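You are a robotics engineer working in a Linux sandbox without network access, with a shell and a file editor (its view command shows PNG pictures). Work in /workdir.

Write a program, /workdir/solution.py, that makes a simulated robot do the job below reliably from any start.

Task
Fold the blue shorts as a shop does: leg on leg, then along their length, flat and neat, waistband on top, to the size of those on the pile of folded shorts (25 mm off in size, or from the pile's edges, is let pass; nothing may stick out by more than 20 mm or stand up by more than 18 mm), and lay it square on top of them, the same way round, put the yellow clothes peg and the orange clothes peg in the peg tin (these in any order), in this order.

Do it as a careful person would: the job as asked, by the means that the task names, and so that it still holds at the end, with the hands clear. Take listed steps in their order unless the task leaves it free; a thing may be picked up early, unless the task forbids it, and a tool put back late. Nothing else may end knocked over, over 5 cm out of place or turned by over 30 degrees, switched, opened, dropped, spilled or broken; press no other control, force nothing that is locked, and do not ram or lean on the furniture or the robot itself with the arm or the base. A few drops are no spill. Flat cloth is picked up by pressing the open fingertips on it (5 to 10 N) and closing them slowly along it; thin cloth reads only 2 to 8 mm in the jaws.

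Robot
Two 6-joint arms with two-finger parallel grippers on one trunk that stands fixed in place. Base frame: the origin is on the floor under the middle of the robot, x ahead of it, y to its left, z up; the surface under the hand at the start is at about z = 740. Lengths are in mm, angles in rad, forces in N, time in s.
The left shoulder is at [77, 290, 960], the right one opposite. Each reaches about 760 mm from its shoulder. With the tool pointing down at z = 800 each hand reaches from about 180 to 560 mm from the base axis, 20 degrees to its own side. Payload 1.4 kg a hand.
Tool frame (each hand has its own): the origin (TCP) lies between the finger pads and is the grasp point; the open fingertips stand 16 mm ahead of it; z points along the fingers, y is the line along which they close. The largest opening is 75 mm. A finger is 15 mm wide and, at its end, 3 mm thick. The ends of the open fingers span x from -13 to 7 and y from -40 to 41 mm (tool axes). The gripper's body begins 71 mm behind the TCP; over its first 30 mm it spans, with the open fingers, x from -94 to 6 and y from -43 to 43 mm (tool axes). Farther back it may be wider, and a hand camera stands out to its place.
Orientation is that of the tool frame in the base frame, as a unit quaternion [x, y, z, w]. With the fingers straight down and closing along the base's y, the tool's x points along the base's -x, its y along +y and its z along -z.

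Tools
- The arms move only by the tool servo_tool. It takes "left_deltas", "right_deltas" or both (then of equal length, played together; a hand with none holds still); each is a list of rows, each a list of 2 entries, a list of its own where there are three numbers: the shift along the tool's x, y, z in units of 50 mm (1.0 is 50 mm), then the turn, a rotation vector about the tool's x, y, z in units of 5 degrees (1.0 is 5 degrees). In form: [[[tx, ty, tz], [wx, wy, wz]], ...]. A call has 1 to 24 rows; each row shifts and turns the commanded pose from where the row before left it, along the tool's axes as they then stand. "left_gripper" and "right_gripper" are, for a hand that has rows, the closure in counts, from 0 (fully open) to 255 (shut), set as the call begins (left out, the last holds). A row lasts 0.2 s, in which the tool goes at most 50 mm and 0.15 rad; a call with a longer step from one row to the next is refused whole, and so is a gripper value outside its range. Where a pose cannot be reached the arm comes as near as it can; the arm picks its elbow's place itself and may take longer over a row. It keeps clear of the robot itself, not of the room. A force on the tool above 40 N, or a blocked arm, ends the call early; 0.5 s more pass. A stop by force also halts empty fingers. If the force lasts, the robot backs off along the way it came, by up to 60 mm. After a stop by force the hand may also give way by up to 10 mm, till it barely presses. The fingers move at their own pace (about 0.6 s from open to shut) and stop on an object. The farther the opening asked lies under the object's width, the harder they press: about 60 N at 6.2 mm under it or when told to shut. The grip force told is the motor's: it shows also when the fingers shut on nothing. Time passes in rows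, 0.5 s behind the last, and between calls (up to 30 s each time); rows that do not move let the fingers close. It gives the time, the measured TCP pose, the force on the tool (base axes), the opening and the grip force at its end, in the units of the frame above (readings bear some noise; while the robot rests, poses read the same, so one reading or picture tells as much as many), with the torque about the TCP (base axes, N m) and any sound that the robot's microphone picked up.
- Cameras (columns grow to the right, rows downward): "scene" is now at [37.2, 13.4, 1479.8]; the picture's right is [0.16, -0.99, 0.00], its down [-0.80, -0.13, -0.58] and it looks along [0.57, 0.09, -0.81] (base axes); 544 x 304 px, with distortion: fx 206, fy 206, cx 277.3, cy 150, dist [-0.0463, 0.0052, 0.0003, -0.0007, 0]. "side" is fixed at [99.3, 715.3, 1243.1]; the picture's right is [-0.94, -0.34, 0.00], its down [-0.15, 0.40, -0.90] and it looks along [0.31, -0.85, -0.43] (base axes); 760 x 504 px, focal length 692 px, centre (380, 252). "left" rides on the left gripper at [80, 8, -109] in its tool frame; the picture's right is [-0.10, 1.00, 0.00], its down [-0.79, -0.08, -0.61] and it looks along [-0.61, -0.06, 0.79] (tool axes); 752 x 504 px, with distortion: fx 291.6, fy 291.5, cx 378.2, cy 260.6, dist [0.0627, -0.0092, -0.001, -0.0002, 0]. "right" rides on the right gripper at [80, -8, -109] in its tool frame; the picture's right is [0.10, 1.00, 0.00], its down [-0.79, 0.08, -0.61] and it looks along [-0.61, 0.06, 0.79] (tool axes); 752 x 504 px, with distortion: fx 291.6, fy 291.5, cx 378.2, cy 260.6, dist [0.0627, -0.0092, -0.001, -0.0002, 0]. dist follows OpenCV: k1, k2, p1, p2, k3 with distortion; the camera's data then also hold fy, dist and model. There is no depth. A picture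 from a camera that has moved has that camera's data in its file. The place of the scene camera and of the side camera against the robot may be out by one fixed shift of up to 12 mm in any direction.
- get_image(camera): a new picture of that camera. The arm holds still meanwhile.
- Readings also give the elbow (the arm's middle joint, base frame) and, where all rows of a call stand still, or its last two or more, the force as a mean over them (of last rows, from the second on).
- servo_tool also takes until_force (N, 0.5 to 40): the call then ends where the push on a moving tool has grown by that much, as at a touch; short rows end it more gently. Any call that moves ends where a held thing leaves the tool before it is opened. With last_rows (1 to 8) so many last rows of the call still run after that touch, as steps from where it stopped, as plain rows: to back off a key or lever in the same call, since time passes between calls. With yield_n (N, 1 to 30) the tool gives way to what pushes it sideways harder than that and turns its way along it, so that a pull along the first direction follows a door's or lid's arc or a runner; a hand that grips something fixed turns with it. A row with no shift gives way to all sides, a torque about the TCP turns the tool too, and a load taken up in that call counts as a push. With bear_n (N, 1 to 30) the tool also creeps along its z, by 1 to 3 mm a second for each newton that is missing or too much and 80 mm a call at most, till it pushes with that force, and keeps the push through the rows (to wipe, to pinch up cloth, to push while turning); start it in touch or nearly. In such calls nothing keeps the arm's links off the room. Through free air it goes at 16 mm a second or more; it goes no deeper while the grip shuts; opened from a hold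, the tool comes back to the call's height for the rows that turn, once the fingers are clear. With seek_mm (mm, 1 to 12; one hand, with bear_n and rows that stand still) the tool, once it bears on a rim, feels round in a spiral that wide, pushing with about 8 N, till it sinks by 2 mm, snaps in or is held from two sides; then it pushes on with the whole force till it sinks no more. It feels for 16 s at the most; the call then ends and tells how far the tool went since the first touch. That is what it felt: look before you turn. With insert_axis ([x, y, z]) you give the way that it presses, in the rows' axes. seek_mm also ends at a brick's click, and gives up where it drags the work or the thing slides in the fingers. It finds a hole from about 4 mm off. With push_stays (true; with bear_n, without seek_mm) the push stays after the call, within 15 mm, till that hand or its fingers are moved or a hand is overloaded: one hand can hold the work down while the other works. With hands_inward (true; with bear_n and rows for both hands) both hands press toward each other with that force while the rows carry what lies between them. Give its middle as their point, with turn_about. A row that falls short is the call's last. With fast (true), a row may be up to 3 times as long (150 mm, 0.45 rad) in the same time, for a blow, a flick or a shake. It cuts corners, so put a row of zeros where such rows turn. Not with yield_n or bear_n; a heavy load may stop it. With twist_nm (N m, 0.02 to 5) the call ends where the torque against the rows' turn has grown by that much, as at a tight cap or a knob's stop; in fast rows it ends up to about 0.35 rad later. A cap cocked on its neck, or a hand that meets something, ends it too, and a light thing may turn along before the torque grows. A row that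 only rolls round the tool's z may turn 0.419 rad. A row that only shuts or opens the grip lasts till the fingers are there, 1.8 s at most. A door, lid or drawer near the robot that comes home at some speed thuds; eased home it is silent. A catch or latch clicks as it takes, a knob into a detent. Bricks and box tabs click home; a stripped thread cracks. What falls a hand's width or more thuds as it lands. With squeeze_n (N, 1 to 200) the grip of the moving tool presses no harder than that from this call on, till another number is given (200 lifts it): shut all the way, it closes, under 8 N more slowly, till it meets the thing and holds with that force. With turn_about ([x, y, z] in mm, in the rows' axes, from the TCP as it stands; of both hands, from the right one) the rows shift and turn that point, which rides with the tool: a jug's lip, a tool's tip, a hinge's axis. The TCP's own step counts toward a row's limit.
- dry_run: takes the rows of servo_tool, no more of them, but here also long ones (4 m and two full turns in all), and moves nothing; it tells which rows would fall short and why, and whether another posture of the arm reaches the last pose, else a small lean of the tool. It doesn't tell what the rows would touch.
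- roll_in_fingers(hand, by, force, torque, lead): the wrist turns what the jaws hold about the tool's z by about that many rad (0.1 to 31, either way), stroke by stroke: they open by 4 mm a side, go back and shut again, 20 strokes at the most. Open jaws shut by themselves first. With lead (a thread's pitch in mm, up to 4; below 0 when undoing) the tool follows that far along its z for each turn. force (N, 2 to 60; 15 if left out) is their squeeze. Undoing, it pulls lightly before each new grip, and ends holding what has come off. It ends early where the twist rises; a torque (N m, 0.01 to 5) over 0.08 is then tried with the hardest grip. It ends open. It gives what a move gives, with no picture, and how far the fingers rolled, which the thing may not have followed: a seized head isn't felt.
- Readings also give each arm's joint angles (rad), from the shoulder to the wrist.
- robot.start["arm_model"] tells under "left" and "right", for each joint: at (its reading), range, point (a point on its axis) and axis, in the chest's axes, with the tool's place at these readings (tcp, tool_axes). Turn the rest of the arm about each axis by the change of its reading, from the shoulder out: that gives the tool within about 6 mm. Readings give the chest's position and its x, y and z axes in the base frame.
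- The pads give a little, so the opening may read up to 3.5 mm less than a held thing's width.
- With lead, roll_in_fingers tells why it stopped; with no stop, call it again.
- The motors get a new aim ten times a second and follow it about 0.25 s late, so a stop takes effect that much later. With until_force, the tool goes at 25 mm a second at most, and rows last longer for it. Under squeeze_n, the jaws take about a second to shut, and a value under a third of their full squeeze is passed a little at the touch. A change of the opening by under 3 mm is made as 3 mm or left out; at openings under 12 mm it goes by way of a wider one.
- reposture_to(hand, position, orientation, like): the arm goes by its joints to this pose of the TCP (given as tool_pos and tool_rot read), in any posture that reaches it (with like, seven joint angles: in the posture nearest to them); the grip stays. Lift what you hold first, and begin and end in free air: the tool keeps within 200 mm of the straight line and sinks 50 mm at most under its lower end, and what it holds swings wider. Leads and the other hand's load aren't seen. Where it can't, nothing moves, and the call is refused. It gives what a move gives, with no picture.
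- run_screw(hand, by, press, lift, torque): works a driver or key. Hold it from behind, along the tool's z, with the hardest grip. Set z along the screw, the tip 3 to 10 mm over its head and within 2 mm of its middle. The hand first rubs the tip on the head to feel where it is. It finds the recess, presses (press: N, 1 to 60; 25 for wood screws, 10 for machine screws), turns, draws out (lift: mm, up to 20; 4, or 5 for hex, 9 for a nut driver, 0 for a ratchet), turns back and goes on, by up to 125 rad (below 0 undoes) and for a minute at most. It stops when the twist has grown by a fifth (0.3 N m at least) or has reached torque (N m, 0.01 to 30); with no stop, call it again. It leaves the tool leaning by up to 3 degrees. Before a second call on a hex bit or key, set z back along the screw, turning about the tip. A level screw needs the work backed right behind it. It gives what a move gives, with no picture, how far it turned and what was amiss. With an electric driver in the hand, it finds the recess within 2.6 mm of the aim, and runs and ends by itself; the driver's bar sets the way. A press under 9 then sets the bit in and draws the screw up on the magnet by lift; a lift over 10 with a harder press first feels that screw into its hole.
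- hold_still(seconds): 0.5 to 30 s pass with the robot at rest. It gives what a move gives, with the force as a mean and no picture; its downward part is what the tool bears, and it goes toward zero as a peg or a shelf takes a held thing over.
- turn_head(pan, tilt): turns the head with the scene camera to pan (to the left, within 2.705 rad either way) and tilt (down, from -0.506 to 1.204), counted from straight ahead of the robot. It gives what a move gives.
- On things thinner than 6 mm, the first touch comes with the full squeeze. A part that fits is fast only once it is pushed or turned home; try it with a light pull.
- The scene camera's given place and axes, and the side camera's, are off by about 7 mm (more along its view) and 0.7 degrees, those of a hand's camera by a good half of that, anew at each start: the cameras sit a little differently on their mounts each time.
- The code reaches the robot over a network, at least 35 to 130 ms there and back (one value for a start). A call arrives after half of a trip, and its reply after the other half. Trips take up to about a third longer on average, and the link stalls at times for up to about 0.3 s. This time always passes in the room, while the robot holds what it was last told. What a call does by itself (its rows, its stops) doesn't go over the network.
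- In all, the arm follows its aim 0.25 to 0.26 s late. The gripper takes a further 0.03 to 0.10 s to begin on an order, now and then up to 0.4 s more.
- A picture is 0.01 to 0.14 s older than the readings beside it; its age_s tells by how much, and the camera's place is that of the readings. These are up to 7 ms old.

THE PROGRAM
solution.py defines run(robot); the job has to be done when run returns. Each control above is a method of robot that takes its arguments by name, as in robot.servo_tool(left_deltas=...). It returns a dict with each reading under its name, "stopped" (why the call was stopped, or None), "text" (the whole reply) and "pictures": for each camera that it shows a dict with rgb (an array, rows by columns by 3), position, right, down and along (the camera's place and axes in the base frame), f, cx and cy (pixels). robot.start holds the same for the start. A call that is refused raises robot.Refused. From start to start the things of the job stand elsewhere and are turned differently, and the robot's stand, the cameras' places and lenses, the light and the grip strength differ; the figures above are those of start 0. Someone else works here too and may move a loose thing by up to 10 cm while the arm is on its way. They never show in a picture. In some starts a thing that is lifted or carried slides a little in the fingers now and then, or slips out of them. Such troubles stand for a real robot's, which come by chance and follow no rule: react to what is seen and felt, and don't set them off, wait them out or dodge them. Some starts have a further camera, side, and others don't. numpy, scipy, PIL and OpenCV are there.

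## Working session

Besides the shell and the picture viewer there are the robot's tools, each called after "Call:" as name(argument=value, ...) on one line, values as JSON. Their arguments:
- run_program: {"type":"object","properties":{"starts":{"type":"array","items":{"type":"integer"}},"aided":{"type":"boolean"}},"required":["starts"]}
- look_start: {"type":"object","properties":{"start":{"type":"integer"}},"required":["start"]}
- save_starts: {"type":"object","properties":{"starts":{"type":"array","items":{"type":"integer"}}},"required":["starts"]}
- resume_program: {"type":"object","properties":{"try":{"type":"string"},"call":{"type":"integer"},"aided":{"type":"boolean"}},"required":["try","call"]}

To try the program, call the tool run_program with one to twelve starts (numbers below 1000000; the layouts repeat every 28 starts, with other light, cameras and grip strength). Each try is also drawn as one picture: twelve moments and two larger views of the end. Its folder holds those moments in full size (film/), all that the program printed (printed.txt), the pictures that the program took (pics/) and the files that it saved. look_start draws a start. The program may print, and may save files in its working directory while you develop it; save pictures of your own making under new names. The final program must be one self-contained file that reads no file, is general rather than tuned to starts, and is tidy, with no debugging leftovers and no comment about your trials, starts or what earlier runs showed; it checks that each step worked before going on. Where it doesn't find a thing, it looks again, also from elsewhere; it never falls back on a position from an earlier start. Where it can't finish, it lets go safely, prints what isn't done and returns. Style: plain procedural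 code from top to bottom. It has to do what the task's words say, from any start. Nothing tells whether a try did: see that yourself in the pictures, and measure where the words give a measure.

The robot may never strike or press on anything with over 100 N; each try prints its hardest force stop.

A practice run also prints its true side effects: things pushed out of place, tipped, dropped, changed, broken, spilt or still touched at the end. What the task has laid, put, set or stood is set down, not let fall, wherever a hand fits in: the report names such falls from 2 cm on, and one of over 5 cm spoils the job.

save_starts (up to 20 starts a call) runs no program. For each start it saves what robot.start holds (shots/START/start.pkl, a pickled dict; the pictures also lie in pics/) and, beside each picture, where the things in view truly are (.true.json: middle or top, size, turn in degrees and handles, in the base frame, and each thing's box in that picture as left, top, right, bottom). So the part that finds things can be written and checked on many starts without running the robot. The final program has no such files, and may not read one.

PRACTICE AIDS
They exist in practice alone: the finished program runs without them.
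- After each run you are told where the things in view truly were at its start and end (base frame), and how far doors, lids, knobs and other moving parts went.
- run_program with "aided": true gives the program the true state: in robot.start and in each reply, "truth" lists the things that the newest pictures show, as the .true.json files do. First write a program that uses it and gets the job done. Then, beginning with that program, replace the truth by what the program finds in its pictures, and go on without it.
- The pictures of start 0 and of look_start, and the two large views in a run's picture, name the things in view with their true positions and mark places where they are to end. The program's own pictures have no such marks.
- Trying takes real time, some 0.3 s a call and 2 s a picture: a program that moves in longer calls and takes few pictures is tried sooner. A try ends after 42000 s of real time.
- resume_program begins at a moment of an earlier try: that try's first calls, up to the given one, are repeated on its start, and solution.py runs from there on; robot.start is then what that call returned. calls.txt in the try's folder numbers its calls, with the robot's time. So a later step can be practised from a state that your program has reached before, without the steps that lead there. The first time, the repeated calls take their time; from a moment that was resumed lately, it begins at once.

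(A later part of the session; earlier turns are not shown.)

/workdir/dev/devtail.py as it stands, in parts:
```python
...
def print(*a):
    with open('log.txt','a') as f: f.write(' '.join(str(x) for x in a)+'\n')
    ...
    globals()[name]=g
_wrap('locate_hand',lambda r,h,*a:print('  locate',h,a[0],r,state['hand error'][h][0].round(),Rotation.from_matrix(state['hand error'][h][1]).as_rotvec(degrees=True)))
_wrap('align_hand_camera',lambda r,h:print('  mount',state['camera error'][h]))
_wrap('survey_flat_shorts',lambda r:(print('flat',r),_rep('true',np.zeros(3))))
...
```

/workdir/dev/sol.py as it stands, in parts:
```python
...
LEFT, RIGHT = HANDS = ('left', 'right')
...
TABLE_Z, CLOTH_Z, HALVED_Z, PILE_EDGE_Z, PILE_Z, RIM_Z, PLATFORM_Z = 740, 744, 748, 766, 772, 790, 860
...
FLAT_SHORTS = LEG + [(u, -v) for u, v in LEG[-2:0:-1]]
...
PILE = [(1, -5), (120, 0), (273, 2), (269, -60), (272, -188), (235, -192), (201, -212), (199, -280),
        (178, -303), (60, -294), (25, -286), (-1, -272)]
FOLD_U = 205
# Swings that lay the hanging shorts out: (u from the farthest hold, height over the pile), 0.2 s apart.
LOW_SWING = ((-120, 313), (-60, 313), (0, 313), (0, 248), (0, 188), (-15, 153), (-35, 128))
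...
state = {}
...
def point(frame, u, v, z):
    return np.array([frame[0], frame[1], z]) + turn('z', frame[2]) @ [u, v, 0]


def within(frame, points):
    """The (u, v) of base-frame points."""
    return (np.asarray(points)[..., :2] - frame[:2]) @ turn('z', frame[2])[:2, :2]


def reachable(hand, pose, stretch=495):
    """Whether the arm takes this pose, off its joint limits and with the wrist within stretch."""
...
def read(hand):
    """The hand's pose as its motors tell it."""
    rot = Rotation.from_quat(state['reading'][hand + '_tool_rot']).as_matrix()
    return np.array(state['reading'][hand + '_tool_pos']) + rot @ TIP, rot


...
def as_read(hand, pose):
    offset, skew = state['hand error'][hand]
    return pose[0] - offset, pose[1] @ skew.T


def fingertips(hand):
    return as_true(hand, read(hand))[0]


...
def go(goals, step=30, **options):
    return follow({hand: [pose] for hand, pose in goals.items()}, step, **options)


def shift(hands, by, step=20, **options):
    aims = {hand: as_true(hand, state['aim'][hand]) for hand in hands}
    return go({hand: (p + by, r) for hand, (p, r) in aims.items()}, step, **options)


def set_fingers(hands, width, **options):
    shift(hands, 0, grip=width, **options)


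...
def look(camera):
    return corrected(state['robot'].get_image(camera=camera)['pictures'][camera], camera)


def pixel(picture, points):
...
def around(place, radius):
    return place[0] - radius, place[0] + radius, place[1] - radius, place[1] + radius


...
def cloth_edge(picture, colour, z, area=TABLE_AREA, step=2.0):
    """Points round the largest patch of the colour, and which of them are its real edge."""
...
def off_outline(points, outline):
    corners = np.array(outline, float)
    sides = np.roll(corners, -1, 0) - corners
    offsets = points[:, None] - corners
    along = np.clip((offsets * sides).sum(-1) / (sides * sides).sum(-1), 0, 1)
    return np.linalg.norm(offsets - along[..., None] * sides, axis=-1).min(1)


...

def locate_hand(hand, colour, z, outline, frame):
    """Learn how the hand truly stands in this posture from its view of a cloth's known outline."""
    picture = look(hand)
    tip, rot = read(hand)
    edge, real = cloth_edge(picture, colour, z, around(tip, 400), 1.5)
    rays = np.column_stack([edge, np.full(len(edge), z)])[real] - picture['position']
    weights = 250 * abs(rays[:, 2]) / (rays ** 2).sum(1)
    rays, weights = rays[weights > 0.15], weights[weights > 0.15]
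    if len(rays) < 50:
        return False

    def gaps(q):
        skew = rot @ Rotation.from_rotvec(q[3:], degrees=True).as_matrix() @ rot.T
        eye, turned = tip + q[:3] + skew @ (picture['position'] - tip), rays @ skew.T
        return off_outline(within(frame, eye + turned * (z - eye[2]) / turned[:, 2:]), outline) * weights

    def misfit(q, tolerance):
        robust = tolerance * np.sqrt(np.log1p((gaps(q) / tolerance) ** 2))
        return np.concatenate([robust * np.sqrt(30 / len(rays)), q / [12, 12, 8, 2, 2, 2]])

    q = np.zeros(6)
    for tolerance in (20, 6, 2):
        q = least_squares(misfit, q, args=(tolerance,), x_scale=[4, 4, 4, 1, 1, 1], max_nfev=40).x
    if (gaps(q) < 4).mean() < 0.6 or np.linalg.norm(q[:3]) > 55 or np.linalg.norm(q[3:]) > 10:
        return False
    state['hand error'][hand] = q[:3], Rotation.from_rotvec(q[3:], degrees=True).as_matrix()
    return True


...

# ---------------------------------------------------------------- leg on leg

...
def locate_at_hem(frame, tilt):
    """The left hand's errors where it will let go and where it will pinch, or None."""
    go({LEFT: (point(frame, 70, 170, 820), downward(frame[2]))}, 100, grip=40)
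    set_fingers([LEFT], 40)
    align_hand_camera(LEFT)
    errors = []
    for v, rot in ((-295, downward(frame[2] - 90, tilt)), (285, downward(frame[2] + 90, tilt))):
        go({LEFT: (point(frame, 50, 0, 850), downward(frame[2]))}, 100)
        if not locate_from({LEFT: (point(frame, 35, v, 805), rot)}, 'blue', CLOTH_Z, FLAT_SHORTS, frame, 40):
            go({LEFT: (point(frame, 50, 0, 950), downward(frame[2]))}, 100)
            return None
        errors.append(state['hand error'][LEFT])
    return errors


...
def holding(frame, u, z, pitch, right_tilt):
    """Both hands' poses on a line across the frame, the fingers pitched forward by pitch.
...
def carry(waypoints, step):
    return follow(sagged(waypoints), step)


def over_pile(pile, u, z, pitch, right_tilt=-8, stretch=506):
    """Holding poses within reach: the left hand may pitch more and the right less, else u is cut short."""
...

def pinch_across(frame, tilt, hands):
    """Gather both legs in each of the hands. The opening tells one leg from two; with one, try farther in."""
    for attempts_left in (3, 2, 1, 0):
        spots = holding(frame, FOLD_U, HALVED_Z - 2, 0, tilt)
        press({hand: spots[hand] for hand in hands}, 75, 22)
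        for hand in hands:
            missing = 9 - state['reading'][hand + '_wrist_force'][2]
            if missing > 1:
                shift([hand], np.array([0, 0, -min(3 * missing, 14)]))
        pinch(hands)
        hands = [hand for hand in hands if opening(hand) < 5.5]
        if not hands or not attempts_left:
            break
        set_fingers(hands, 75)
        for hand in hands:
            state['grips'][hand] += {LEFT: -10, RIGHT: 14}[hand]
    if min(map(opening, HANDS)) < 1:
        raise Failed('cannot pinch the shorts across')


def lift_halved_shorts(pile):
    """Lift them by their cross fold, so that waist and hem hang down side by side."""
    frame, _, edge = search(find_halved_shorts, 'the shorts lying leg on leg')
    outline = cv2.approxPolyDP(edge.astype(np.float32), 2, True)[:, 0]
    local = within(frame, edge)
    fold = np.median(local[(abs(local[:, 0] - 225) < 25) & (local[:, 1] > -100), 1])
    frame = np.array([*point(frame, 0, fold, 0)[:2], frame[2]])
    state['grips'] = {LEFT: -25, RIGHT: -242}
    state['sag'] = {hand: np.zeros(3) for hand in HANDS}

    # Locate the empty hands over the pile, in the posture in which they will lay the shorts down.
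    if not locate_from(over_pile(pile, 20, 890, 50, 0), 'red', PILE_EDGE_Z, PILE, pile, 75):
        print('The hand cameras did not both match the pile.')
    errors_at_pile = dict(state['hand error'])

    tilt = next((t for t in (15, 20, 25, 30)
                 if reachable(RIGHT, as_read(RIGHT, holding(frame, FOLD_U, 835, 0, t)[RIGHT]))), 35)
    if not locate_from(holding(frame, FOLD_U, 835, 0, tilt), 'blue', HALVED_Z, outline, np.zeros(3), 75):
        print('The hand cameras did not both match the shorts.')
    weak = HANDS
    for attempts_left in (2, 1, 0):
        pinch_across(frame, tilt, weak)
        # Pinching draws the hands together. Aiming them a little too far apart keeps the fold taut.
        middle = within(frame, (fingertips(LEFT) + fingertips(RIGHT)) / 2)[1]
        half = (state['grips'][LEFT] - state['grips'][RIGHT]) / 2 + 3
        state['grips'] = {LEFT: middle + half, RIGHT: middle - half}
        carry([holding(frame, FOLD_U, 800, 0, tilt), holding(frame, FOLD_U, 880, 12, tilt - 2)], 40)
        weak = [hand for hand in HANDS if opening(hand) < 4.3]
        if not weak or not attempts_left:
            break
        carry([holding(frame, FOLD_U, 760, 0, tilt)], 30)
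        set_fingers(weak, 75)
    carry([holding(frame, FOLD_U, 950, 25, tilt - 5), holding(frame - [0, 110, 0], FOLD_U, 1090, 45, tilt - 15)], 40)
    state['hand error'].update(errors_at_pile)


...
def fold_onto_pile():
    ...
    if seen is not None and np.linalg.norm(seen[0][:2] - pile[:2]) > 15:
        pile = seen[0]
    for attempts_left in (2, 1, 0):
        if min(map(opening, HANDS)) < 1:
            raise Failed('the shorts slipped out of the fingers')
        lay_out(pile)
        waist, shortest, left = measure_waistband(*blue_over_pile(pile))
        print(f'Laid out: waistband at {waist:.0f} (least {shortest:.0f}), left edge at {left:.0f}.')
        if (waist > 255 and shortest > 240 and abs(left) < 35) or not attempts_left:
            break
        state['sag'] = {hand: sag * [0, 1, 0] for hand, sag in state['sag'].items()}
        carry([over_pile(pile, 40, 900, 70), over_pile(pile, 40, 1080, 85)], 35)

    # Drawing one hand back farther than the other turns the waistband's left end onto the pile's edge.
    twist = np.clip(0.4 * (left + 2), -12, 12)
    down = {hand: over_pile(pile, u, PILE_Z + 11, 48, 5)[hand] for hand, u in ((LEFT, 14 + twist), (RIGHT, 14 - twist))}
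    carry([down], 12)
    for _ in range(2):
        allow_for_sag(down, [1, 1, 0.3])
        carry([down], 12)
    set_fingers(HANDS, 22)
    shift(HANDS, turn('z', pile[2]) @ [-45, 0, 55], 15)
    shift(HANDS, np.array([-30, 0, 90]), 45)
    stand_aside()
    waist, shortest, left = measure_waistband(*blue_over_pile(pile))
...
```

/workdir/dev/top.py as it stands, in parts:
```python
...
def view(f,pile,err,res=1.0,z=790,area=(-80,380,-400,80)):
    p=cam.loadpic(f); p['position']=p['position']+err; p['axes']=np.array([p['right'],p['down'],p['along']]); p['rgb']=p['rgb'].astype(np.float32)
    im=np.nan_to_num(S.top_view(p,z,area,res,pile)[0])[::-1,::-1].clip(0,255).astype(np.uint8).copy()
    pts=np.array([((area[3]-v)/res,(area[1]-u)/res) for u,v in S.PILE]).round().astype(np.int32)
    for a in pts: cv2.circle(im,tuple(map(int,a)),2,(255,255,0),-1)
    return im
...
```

```bash
cd /workdir/dev; python3 - <<'E'
t=open('sol.py').read()
def rep(a,b,n=1):
    global t
    assert t.count(a)==n,(t.count(a),a); t=t.replace(a,b)
a=t.index('def locate_hand('); b=t.index('# ---------------------------------------------------------------- leg on leg')
t=t[:a]+'''def edge_view(hand, colour, z):
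    """The hand's pose, its camera's place, and weighted rays from there to the edge of the cloth."""
    picture = look(hand)
    tip, rot = read(hand)
    edge, real = cloth_edge(picture, colour, z, around(tip, 400), 1.5)
    points = np.column_stack([edge, np.full(len(edge), z)])
    rays = points - picture['position']
    lengths = np.linalg.norm(rays, axis=1)
    weights = 250 * abs(rays[:, 2]) / lengths ** 2
    usable = real & (weights > 0.15)
    if colour == 'red':
        # The thick pile shows its true outline only from above, and only ahead of the fingers.
        usable &= (abs(rays[:, 2]) > 0.56 * lengths) & (pixel(picture, points)[:, 1] < pixel(picture, tip)[1] - 25)
    return tip, rot, picture['position'], rays[usable], weights[usable]


def locate_hand(hand, views, z, outline, frame, doubt):
    """Learn how the hand truly stands from its views of a known outline. Doubt is its likely offset."""
    count = sum(len(view[-1]) for view in views)
    if count < 40:
        return False

    def gaps(q):
        parts = []
        for tip, rot, eye, rays, weights in views:
            skew = rot @ Rotation.from_rotvec(q[3:], degrees=True).as_matrix() @ rot.T
            eye, rays = tip + q[:3] + skew @ (eye - tip), rays @ skew.T
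            parts.append(off_outline(within(frame, eye + rays * (z - eye[2]) / rays[:, 2:]), outline) * weights)
        return np.concatenate(parts)

    def misfit(q, tolerance):
        robust = tolerance * np.sqrt(np.log1p((gaps(q) / tolerance) ** 2))
        return np.concatenate([robust * np.sqrt(30 * len(views) / count), q / [*doubt, 2.2, 2.2, 2.2]])

    q = np.zeros(6)
    for tolerance in (20, 6, 2):
        q = least_squares(misfit, q, args=(tolerance,), x_scale=[4, 4, 4, 1, 1, 1], max_nfev=40).x
    if (gaps(q) < 4).mean() < 0.6 or np.linalg.norm(q[:3]) > 55 or np.linalg.norm(q[3:]) > 10:
        return False
    state['hand error'][hand] = q[:3], Rotation.from_rotvec(q[3:], degrees=True).as_matrix()
    return True


def locate_from(stations, width, colour, z, outline, frame, doubt):
    """Take the hands through these poses and locate them there, else from higher up and farther back."""
    views = {hand: [] for hand in stations[0]}
    for poses in stations:
        go(poses, 100, grip=width)
        lost = list(poses)
        for _ in range(3):
            set_fingers(lost, width)
            for hand in tuple(lost):
                seen = views[hand] + [edge_view(hand, colour, z)]
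                if locate_hand(hand, seen, z, outline, frame, doubt):
                    views[hand] = seen
                    lost.remove(hand)
            if not lost:
                break
            shift(lost, np.array([-25, 0, 30]), 45)
    return all(views.values())


'''+t[b:]
rep("""        if not locate_from({LEFT: (point(frame, 35, v, 805), rot)}, 'blue', CLOTH_Z, FLAT_SHORTS, frame, 40):
""","""        pose = point(frame, 35, v, 805), rot
        if not locate_from([{LEFT: pose}], 40, 'blue', CLOTH_Z, FLAT_SHORTS, frame, (12, 12, 8)):
""")
rep("FOLD_U = 205\n","""# The cross fold: its distance from the hem at the centre crease, and a slant that allows for that thick crease.
FOLD_U, FOLD_SLANT = 200, 2.5
""")
rep("""    fold = np.median(local[(abs(local[:, 0] - 225) < 25) & (local[:, 1] > -100), 1])
    frame = np.array([*point(frame, 0, fold, 0)[:2], frame[2]])
""","""    crease = np.median(local[(abs(local[:, 0] - 225) < 25) & (local[:, 1] > -100), 1])
    fold = np.array([*point(frame, FOLD_U, crease, 0)[:2], frame[2] + FOLD_SLANT])
""")
rep("""    if not locate_from(over_pile(pile, 20, 890, 50, 0), 'red', PILE_EDGE_Z, PILE, pile, 75):
        print('The hand cameras did not both match the pile.')
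    errors_at_pile = dict(state['hand error'])
""","""    stations = [over_pile(pile, 20, z, 50, 0) for z in (890, 830)]
    if not locate_from(stations, 10, 'red', PILE_EDGE_Z, PILE, pile, (6, 6, 12)):
        print('The hand cameras did not both match the pile.')
    errors_at_pile = dict(state['hand error'])
    go(stations[0], 100)
""")
rep("""    tilt = next((t for t in (15, 20, 25, 30)
                 if reachable(RIGHT, as_read(RIGHT, holding(frame, FOLD_U, 835, 0, t)[RIGHT]))), 35)
    if not locate_from(holding(frame, FOLD_U, 835, 0, tilt), 'blue', HALVED_Z, outline, np.zeros(3), 75):
""","""    state['hand error'].update({hand: (np.zeros(3), np.eye(3)) for hand in HANDS})
    tilt = next((t for t in (15, 20, 25, 30) if reachable(RIGHT, holding(fold, 0, 835, 0, t)[RIGHT])), 35)
    if not locate_from([holding(fold, 0, 835, 0, tilt)], 75, 'blue', HALVED_Z, outline, np.zeros(3), (2.5, 8, 5)):
""")
rep("pinch_across(frame, tilt, weak)","pinch_across(fold, tilt, weak)")
rep("middle = within(frame, (fingertips","middle = within(fold, (fingertips")
rep("carry([holding(frame, FOLD_U, 800, 0, tilt), holding(frame, FOLD_U, 880, 12, tilt - 2)], 40)","carry([holding(fold, 0, 800, 0, tilt), holding(fold, 0, 880, 12, tilt - 2)], 40)")
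rep("carry([holding(frame, FOLD_U, 760, 0, tilt)], 30)","carry([holding(fold, 0, 760, 0, tilt)], 30)")
rep("carry([holding(frame, FOLD_U, 950, 25, tilt - 5), holding(frame - [0, 110, 0], FOLD_U, 1090, 45, tilt - 15)], 40)","carry([holding(fold, 0, 950, 25, tilt - 5), holding(fold - [0, 110, 0], 0, 1090, 45, tilt - 15)], 40)")
rep("def pinch_across(frame, tilt, hands)","def pinch_across(fold, tilt, hands)")
rep("holding(frame, FOLD_U, HALVED_Z - 2, 0, tilt)","holding(fold, 0, HALVED_Z - 2, 0, tilt)")
rep("""        if (waist > 255 and shortest > 240 and abs(left) < 35) or not attempts_left:
            break
""","""        if not attempts_left or waist > 255 and shortest > 240 and (abs(left) < 45 or attempts_left < 2):
            break
""")
rep("""    # Drawing one hand back farther than the other turns the waistband's left end onto the pile's edge.
    twist = np.clip(0.4 * (left + 2), -12, 12)
    down = {hand: over_pile(pile, u, PILE_Z + 11, 48, 5)[hand] for hand, u in ((LEFT, 14 + twist), (RIGHT, 14 - twist))}
""","""    # Share any odd length between the pile's near and far edge. Drawing one hand back farther than the
    # other turns the waistband's left end onto the pile's edge.
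    extra = waist - within(pile, (fingertips(LEFT) + fingertips(RIGHT)) / 2)[0] - FLAP_LENGTH
    middle, twist = 14 - np.clip(0.7 * extra, -10, 14), np.clip(0.4 * (left + 2), -15, 15)
    ends = {LEFT: middle + twist, RIGHT: middle - twist}
    down = {hand: over_pile(pile, min(u, 32), PILE_Z + 11, 48, 5)[hand] for hand, u in ends.items()}
""")
rep("""FOLD_U, FOLD_SLANT = 200, 2.5
""","""FOLD_U, FOLD_SLANT = 200, 2.5
FLAP_LENGTH = 255  # from the fingertips to the waistband's edge, once laid out
""")
open('sol.py','w').write(t)
d=open('devtail.py').read()
d=d.replace("lambda r,h,*a:print('  locate',h,a[0],r,","lambda r,h,*a:print('  locate',h,'red' if a[1]==PILE_EDGE_Z else 'blue',r,")
d=d.replace(".as_rotvec(degrees=True)))\n_wrap('align",".as_rotvec(degrees=True),[len(v[-1]) for v in a[0]]))\n_wrap('align")
open('devtail.py','w').write(d)
E
grep -h "Laid out" ../runs/0{28,34}_*/log.txt | awk '{print $5}' | sort -n | tr '\n' ' '; cat m2.py; awk 'length>120' sol.py
```

```text
248 250 252 258 264 266 268 270 270 270 270 272 273 274 274 275 278 278 280 280 281 282 284 284 284 285 286 288 288 290 """motion smoke test of sol.py with perception stubbed from the truth"""
import sys,os,numpy as np,cam,mock,clr
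np.set_printoptions(precision=0,suppress=True,linewidth=200)
def go(i,path='/workdir/dev/sol.py'):
    S=mock.module(path); T=cam.truth(i); r=mock.Mock(i)
    c=np.array(T['blue shorts']['own_corners'])[:2,:2].mean(0); fl=np.array([max(c[0],215),c[1],0.])
    p=T.get('folded red shorts') or {14:dict(centre=[610,-185],yaw=-88),16:dict(centre=[660,-275],yaw=-88),24:dict(centre=[630,-130],yaw=-88)}[i]; pile=np.array([*S.point((*p['centre'][:2],p['yaw']+90),-139,158,0)[:2],p['yaw']+90])
    peg={k:np.array([*T[k+' clothes peg']['centre'][:2],T[k+' clothes peg']['yaw']]) for k in ('yellow','orange')}
    tin=np.array(T['peg tin']['centre'][:2])
    ol=np.array(S.LEG_ON_LEG,float); e=np.vstack([np.linspace(a,b,30) for a,b in zip(ol,np.roll(ol,-1,0))])+fl[:2]
    S.look=lambda c:(r.get_image(camera=c),None)[1]
    S.find_flat_shorts=lambda p:(fl,1,None); S.find_halved_shorts=lambda p:(fl,1,e); S.find_pile=lambda p:(pile,1,None)
    S.find_peg=lambda p,c,*a:peg[c]; S.find_tin=lambda p,*a:tin; S.hem_in_view=lambda f:True
    S.align_hand_camera=lambda h:S.look(h); S.locate_hand=lambda h,*a:(S.look(h),True)[1]
    n=[0]
    def mp(p):
        n[0]+=1; return (260 if n[0]==1 else 285,270,25 if n[0]==1 else 0)
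    S.measure_waistband=mp; S.blue_over_pile=lambda p:(S.look('scene'),); S.peg_ahead=lambda *a:(-15,np.array([1.,0,0]))
    S.lies_in_tin=lambda *a:False if sys._getframe(1).f_code.co_name=='put_peg_away' else True
    pp=S.pick_up_peg
    def pick(*a):
        r.held=lambda h:20.; return pp(*a)
    S.pick_up_peg=pick
    out=[]; S.print=lambda *a:out.append(' '.join(map(str,a)))
    S.state['tpile']=pile; S.state['truth']=r.start['truth']; S.run(r); [print(o) for o in out if 'Traceback' in o or os.environ.get('V')]
    print(i,'t',round(r.t),'calls',r.n,'pics',r.np,clr.clearance(r.trace,i),[o for o in out if 'Not' in o]); 
    for w in r.warn: print('     ',w)
    return r
if __name__=='__main__':
    for i in map(int,sys.argv[1:]): go(i)
```

```bash
cd /workdir; ls; ls runs | tail -20; wc -l dev/sol.py; grep "Laid out" runs/034_*/log.txt | head -40
```

```text
__pycache__
dev
pics
runs
shots
solution.py
start0
view
034_start570
034_start571
034_start572
034_start576
034_start581
034_start586
034_start598
034_start599
034_start614
035_start581
036_start598
037_start598
038_start598
039_start581
040_start569
041_start571
042_start581
043_start598
044_start569
045_start571
922 dev/sol.py
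runs/034_start561/log.txt:Laid out: waistband at 274 (least 268), left edge at 2.
runs/034_start566/log.txt:Laid out: waistband at 281 (least 272), left edge at 16.
runs/034_start569/log.txt:Laid out: waistband at 270 (least 264), left edge at 14.
runs/034_start570/log.txt:Laid out: waistband at 284 (least 282), left edge at -10.
runs/034_start571/log.txt:Laid out: waistband at 284 (least 278), left edge at 6.
runs/034_start572/log.txt:Laid out: waistband at 290 (least 288), left edge at 2.
runs/034_start576/log.txt:Laid out: waistband at 274 (least 274), left edge at -24.
runs/034_start581/log.txt:Laid out: waistband at 288 (least 284), left edge at -37.
runs/034_start581/log.txt:Laid out: waistband at 284 (least 280), left edge at -40.
runs/034_start581/log.txt:Laid out: waistband at 264 (least 260), left edge at -36.
runs/034_start586/log.txt:Laid out: waistband at 282 (least 278), left edge at 14.
runs/034_start598/log.txt:Laid out: waistband at 285 (least 276), left edge at 24.
runs/034_start599/log.txt:Laid out: waistband at 286 (least 284), left edge at -6.
runs/034_start614/log.txt:Laid out: waistband at 288 (least 286), left edge at 2.
```

```bash
cd /workdir/dev; sed -n 1,330p sol.py
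```

```text
"""Fold the blue shorts, lay them on the pile, then put both clothes pegs in the tin.

Lengths are in mm and angles in degrees. A hand's pose is (fingertip point, rotation matrix).
A flat thing's frame is (x, y, heading); within it u runs away from the robot and v to the left.
"""
import re

import cv2
import numpy as np
from scipy.optimize import least_squares
from scipy.spatial.transform import Rotation, Slerp

LEFT, RIGHT = HANDS = ('left', 'right')
TIP = np.array([0, 0, 14.0])
ARM_BASE = {LEFT: np.array([60, 300, 960.0]), RIGHT: np.array([60, -300, 960.0])}
JOINT_LOW = np.array([-1.536, 0.035, -1.536, 0.035, -2.059])
JOINT_HIGH = np.array([2.059, 3.054, 1.536, 3.107, 2.059])
HEAD_VIEWS = ((0.3, 1.05), (-0.25, 1.1), (0.6, 0.95))
TABLE_AREA = (120, 1000, -700, 800)

TABLE_Z, CLOTH_Z, HALVED_Z, PILE_EDGE_Z, PILE_Z, RIM_Z, PLATFORM_Z = 740, 744, 748, 766, 772, 790, 860
TIN_RADIUS, PEG_LENGTH = 52, 76
# Outlines: the shorts from the middle of the hem line, the pile from its near left corner.
LEG = [(187, 0), (172, 14), (150, 20), (0, 36), (0, 316), (170, 299), (190, 286), (260, 275),
       (300, 264), (340, 248), (380, 230), (435, 200), (484, 195), (477, 0)]
FLAT_SHORTS = LEG + [(u, -v) for u, v in LEG[-2:0:-1]]
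LEG_ON_LEG = [(u, -v) for u, v in LEG]
PILE = [(1, -5), (120, 0), (273, 2), (269, -60), (272, -188), (235, -192), (201, -212), (199, -280),
        (178, -303), (60, -294), (25, -286), (-1, -272)]
# The cross fold: its distance from the hem at the centre crease, and a slant that allows for that thick crease.
FOLD_U, FOLD_SLANT = 200, 2.5
FLAP_LENGTH = 255  # from the fingertips to the waistband's edge, once laid out
# Swings that lay the hanging shorts out: (u from the farthest hold, height over the pile), 0.2 s apart.
LOW_SWING = ((-120, 313), (-60, 313), (0, 313), (0, 248), (0, 188), (-15, 153), (-35, 128))
LONG_SWING = ((-56, 361), (-129, 337), (-258, 356), (-165, 352), (-53, 359), (-5, 238), (-11, 104), (-45, 72))

state = {}


class Failed(Exception):
    """A step could not be done."""


# ---------------------------------------------------------------- geometry

def turn(axis, angle):
    return Rotation.from_euler(axis, angle, degrees=True).as_matrix()


def downward(heading, tilt=0):
    """Fingers down, leaning by tilt toward heading; the camera is on the opposite side."""
    return turn('z', heading) @ turn('y', 180 - tilt)


def point(frame, u, v, z):
    return np.array([frame[0], frame[1], z]) + turn('z', frame[2]) @ [u, v, 0]


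def within(frame, points):
    """The (u, v) of base-frame points."""
    return (np.asarray(points)[..., :2] - frame[:2]) @ turn('z', frame[2])[:2, :2]


def reachable(hand, pose, stretch=495):
    """Whether the arm takes this pose, off its joint limits and with the wrist within stretch."""
    tip, rot = pose
    wrist = tip - 180.3 * rot[:, 2] - 44.1 * rot[:, 0] - ARM_BASE[hand]
    out = np.array([*wrist[:2], 0]) / np.hypot(*wrist[:2])
    pitch = (np.arctan2(rot[:, 2] @ out, rot[2, 2]) + np.pi / 2) % (2 * np.pi) - np.pi / 2
    r, z = wrist @ out - 20 - 74 * np.sin(pitch), wrist[2] - 74 * np.cos(pitch)
    if not 20 < np.hypot(r, z) <= stretch:
        return False
    upper, lower = 264, 252.2
    bend = np.arccos((r * r + z * z - upper ** 2 - lower ** 2) / (2 * upper * lower))
    shoulder = np.arctan2(r, z) - np.arctan2(lower * np.sin(bend), upper + lower * np.cos(bend))
    elbow = bend + np.arctan2(60, 245)
    swivel = np.arccos(np.clip(np.cross(out, rot[:, 2])[2], -1, 1))
    across = np.cos(pitch) * out - [0, 0, np.sin(pitch)]
    roll = np.arctan2(rot[:, 0] @ np.cross(rot[:, 2], across), rot[:, 0] @ across)
    joints = np.array([shoulder, elbow, pitch - shoulder - elbow, swivel, roll])
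    return bool(((joints > JOINT_LOW + 0.05) & (joints < JOINT_HIGH - 0.05)).all())


def leaning(hand, tip, heading):
    """The most upright rotation with this heading in which the hand reaches the point."""
    out = np.degrees(np.arctan2(*(tip - ARM_BASE[hand])[1::-1]))
    for lean in range(0, 65, 5):
        rot = turn('z', out) @ turn('y', -lean) @ turn('z', -out) @ downward(heading)
        if reachable(hand, (tip, rot), 490):
            break
    return rot


# ---------------------------------------------------------------- moving

def read(hand):
    """The hand's pose as its motors tell it."""
    rot = Rotation.from_quat(state['reading'][hand + '_tool_rot']).as_matrix()
    return np.array(state['reading'][hand + '_tool_pos']) + rot @ TIP, rot


def as_true(hand, pose):
    offset, skew = state['hand error'][hand]
    return pose[0] + offset, pose[1] @ skew


def as_read(hand, pose):
    offset, skew = state['hand error'][hand]
    return pose[0] - offset, pose[1] @ skew.T


def fingertips(hand):
    return as_true(hand, read(hand))[0]


def opening(hand):
    return state['reading'][hand + '_grip_width']


def apart(a, b):
    """Distance and angle (rad) between two poses."""
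    shift = max(np.linalg.norm(b[0] - a[0]), np.linalg.norm(b[0] - a[0] - (b[1] - a[1]) @ TIP))
    return shift, Rotation.from_matrix(a[1].T @ b[1]).magnitude()


def rows_along(start, poses):
    rows = []
    for (p, r), (q, s) in zip([start] + poses, poses):
        shift = r.T @ (q - s @ TIP - p + r @ TIP)
        spin = Rotation.from_matrix(r.T @ s).as_rotvec(degrees=True)
        rows.append([(shift / 50).tolist(), (spin / 5).tolist()])
    return rows


def row_poses(paths, step):
    """Each hand's aims on the way through its poses, at most step mm apart."""
    step_angle = min(0.44, step * 0.003) if step > 50 else 0.145
    poses = {hand: [state['aim'][hand]] for hand in paths}
    for goals in zip(*paths.values()):
        goals = [as_read(hand, goal) for hand, goal in zip(paths, goals)]
        gaps = [apart(poses[hand][-1], goal) for hand, goal in zip(paths, goals)]
        count = int(max(max(d / step, a / step_angle) for d, a in gaps)) + 1
        for hand, (q, s) in zip(paths, goals):
            p, r = poses[hand][-1]
            rotations = Slerp([0, count], Rotation.from_matrix([r, s]))
            poses[hand] += [(p + (q - p) * k / count, rotations(k).as_matrix()) for k in range(1, count + 1)]
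    return {hand: poses[hand][1:] for hand in paths}


def deltas(poses):
    return {hand + '_deltas': rows_along(state['aim'][hand], poses[hand][:24]) for hand in poses}


def follow(paths, step=30, grip=None, **options):
    """Lead each hand through its poses. False if the robot stopped or fell short, which ends a call."""
    poses = row_poses(paths, step)
    if step > 50:
        options['fast'] = True
    if grip is not None:
        options.update({hand + '_gripper': int(round(255 * (1 - min(grip, 75) / 75))) for hand in paths})
    while all(poses.values()):
        reply = state['reading'] = state['robot'].servo_tool(**deltas(poses), **options)
        short = re.findall(r'(\w+) hand out of reach.*?row (\d+).*?short by ([\d.]+) mm and ([\d.]+)', reply['text'])
        rows = min([24] + [int(row) for _, row, _, _ in short])
        far_off = [hand for hand, _, mm, rad in short if float(mm) > 15 or float(rad) > 0.06]
        for hand in paths:
            state['aim'][hand] = read(hand) if reply['stopped'] or hand in far_off else poses[hand][:rows][-1]
            poses[hand] = poses[hand][rows:]
        if reply['stopped'] or short:
            print('Move cut short:', reply['stopped'] or 'out of reach')
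            return False
    return True


def go(goals, step=30, **options):
    return follow({hand: [pose] for hand, pose in goals.items()}, step, **options)


def shift(hands, by, step=20, **options):
    aims = {hand: as_true(hand, state['aim'][hand]) for hand in hands}
    return go({hand: (p + by, r) for hand, (p, r) in aims.items()}, step, **options)


def set_fingers(hands, width, **options):
    shift(hands, 0, grip=width, **options)


def settle(hand, goal, tries=1):
    """The soft arm rests off its aim: move the aim until the fingertips are at the goal."""
    for _ in range(tries):
        error = goal - fingertips(hand)
        if np.linalg.norm(error) > 2.5:
            shift([hand], np.clip(error, -25, 25), 8)


def come_down_to(hand, goal):
    """Reach the goal from above, so that the joints' friction does not bend the further way down."""
    for attempt in range(4):
        error = goal - fingertips(hand)
        if attempt and np.linalg.norm(error[:2]) < 3:
            return
        tip, rot = as_true(hand, state['aim'][hand])
        follow({hand: [(tip + error + [0, 0, 35], rot), (tip + error, rot)]}, 12)


def stand_aside(hands=HANDS):
    """Take the hands out of the scene camera's view of the table."""
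    aside = {LEFT: (np.array([300, 480, 950.0]), downward(45)),
             RIGHT: (np.array([220, -520, 1000.0]), downward(20, 10))}
    state['hand error'].update({hand: (np.zeros(3), np.eye(3)) for hand in hands})
    follow({hand: [aside[hand]] * 3 for hand in hands}, 100)
    for hand in hands:
        if np.any(np.array(apart(aside[hand], read(hand))) > (25, 0.1)):
            tip, rot = aside[hand]
            state['reading'] = state['robot'].reposture_to(hand=hand, position=(tip - rot @ TIP).tolist(),
                                                           orientation=Rotation.from_matrix(rot).as_quat().tolist())
            state['aim'][hand] = aside[hand]


def press(poses, width, depth):
    """Set the open fingertips on the cloth and aim depth below it, which presses with about 10 N."""
    follow({hand: [(p + [0, 0, 40], r), (p + [0, 0, 10], r)] for hand, (p, r) in poses.items()}, grip=width)
    go({hand: (p + (p - fingertips(hand)) * [1, 1, 0] - [0, 0, depth], r) for hand, (p, r) in poses.items()}, 15)


def pinch(hands):
    """Close slowly along the cloth, then hold it firmly."""
    set_fingers(hands, 0, squeeze_n=5)
    set_fingers(hands, 0, squeeze_n=200)


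# ---------------------------------------------------------------- pictures

def corrected(picture, camera):
    """The picture with its camera's place corrected and its colours balanced on the robot's own grey."""
    axes = np.array([picture['right'], picture['down'], picture['along']])
    error = state['camera error'][camera]
    position = picture['position'] + (error if camera == 'scene' else error @ axes)
    rgb = picture['rgb'].astype(np.float32) + 1
    picture = dict(picture, rgb=rgb, position=position, axes=axes)
    grey = top_view(picture, PLATFORM_Z, (70, 150, -200, 200), 4.0)[0] if camera == 'scene' else rgb[400:480, 300:450]
    warmth, yellowness = tints(grey)
    rgb *= np.exp([-np.nanmedian(warmth), 0, np.nanmedian(yellowness) + 0.03])
    table = coloured(rgb, 'table') > 0
    rgb *= 100 / (np.median(rgb[..., 1][table]) if table.mean() > 0.03 else 105)
    return picture


def look(camera):
    return corrected(state['robot'].get_image(camera=camera)['pictures'][camera], camera)


def pixel(picture, points):
    x, y, depth = np.moveaxis((points - picture['position']) @ picture['axes'].T, -1, 0)
    x, y = x / np.maximum(depth, 1), y / np.maximum(depth, 1)
    k1, k2, p1, p2, k3 = picture.get('dist', np.zeros(5))
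    r2 = x * x + y * y
    gain = 1 + k1 * r2 + k2 * r2 ** 2 + k3 * r2 ** 3
    column = picture['f'] * (x * gain + 2 * p1 * x * y + p2 * (r2 + 2 * x * x)) + picture['cx']
    row = picture.get('fy', picture['f']) * (y * gain + 2 * p2 * x * y + p1 * (r2 + 2 * y * y)) + picture['cy']
    return np.where(((r2 < 3.2) & (depth > 1))[..., None], np.stack([column, row], -1), -9)


def top_view(picture, z, area, step, frame=(0, 0, 0)):
    """The colours (NaN where unseen) and the (u, v) of a grid on the level plane at z."""
    u, v = np.meshgrid(np.arange(area[0], area[1], step), np.arange(area[2], area[3], step), indexing='ij')
    points = np.dstack([u, v, 0 * u]) @ turn('z', frame[2]).T + [frame[0], frame[1], z]
    pixels = pixel(picture, points).astype(np.float32)
    return cv2.remap(picture['rgb'], pixels, None, cv2.INTER_LINEAR, borderValue=[np.nan] * 3), np.dstack([u, v])


def around(place, radius):
    return place[0] - radius, place[0] + radius, place[1] - radius, place[1] + radius


def tints(rgb):
    return np.log(rgb[..., 0] / rgb[..., 1]), np.log(rgb[..., 1] / rgb[..., 2])


def coloured(rgb, colour):
    """Which pixels have the colour."""
    warmth, yellowness = tints(rgb)
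    tests = {'blue': (warmth < -0.09) & (warmth + yellowness < -0.2),
             'red': (warmth > 0.32) & (yellowness < 0.2),
             'yellow': (warmth < 0.33) & (yellowness > 0.4),
             'orange': (warmth > 0.4) & (yellowness > 0.2),
             'tin': (abs(warmth - 0.04) < 0.06) & (abs(yellowness - 0.17) < 0.11) & (rgb[..., 1] > 60),
             'robot': (abs(warmth + 0.02) < 0.08) & (abs(yellowness + 0.03) < 0.09) & (rgb[..., 1] < 110),
             'table': (abs(warmth - 0.18) < 0.07) & (abs(yellowness - 0.13) < 0.1)}
    return (tests[colour] & (rgb.max(-1) > 20)).astype(np.uint8)


def patches(mask):
    """The mask's outer contours as (row, column) arrays, the largest first."""
    contours = cv2.findContours(mask, cv2.RETR_EXTERNAL, cv2.CHAIN_APPROX_NONE)[0]
    return [c[:, 0, ::-1] for c in sorted(contours, key=cv2.contourArea, reverse=True)]


# ---------------------------------------------------------------- finding things

def cloth_edge(picture, colour, z, area=TABLE_AREA, step=2.0):
    """Points round the largest patch of the colour, and which of them are its real edge."""
    rgb, xy = top_view(picture, z, area, step)
    found = patches(cv2.morphologyEx(coloured(rgb, colour), cv2.MORPH_OPEN, np.ones((3, 3))))
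    if not found:
        return np.zeros((0, 2)), np.zeros(0, bool)
    hidden = cv2.morphologyEx(coloured(rgb, 'robot') | np.isnan(rgb[..., 0]), cv2.MORPH_OPEN, np.ones((5, 5)))
    cells = tuple(found[0][::2].T)
    return xy[cells], cv2.dilate(hidden, np.ones((7, 7)))[cells] == 0


def off_outline(points, outline):
    corners = np.array(outline, float)
    sides = np.roll(corners, -1, 0) - corners
    offsets = points[:, None] - corners
    along = np.clip((offsets * sides).sum(-1) / (sides * sides).sum(-1), 0, 1)
    return np.linalg.norm(offsets - along[..., None] * sides, axis=-1).min(1)


def find_cloth(picture, colour, z, outline, free_scale=False):
    """Frame, scale and edge points of the cloth with this outline, or None."""
    edge, real = cloth_edge(picture, colour, z)
    if real.sum() < 120:
        return None

    def gaps(q):
        return off_outline(within(q, edge[real]) / (q[3] / 500 if free_scale else 1), outline)

    q = np.array([*(edge.min(0) + edge.max(0) - np.min(outline, 0) - np.max(outline, 0)) / 2, 0, 500])
    for tolerance in (20, 4):
```

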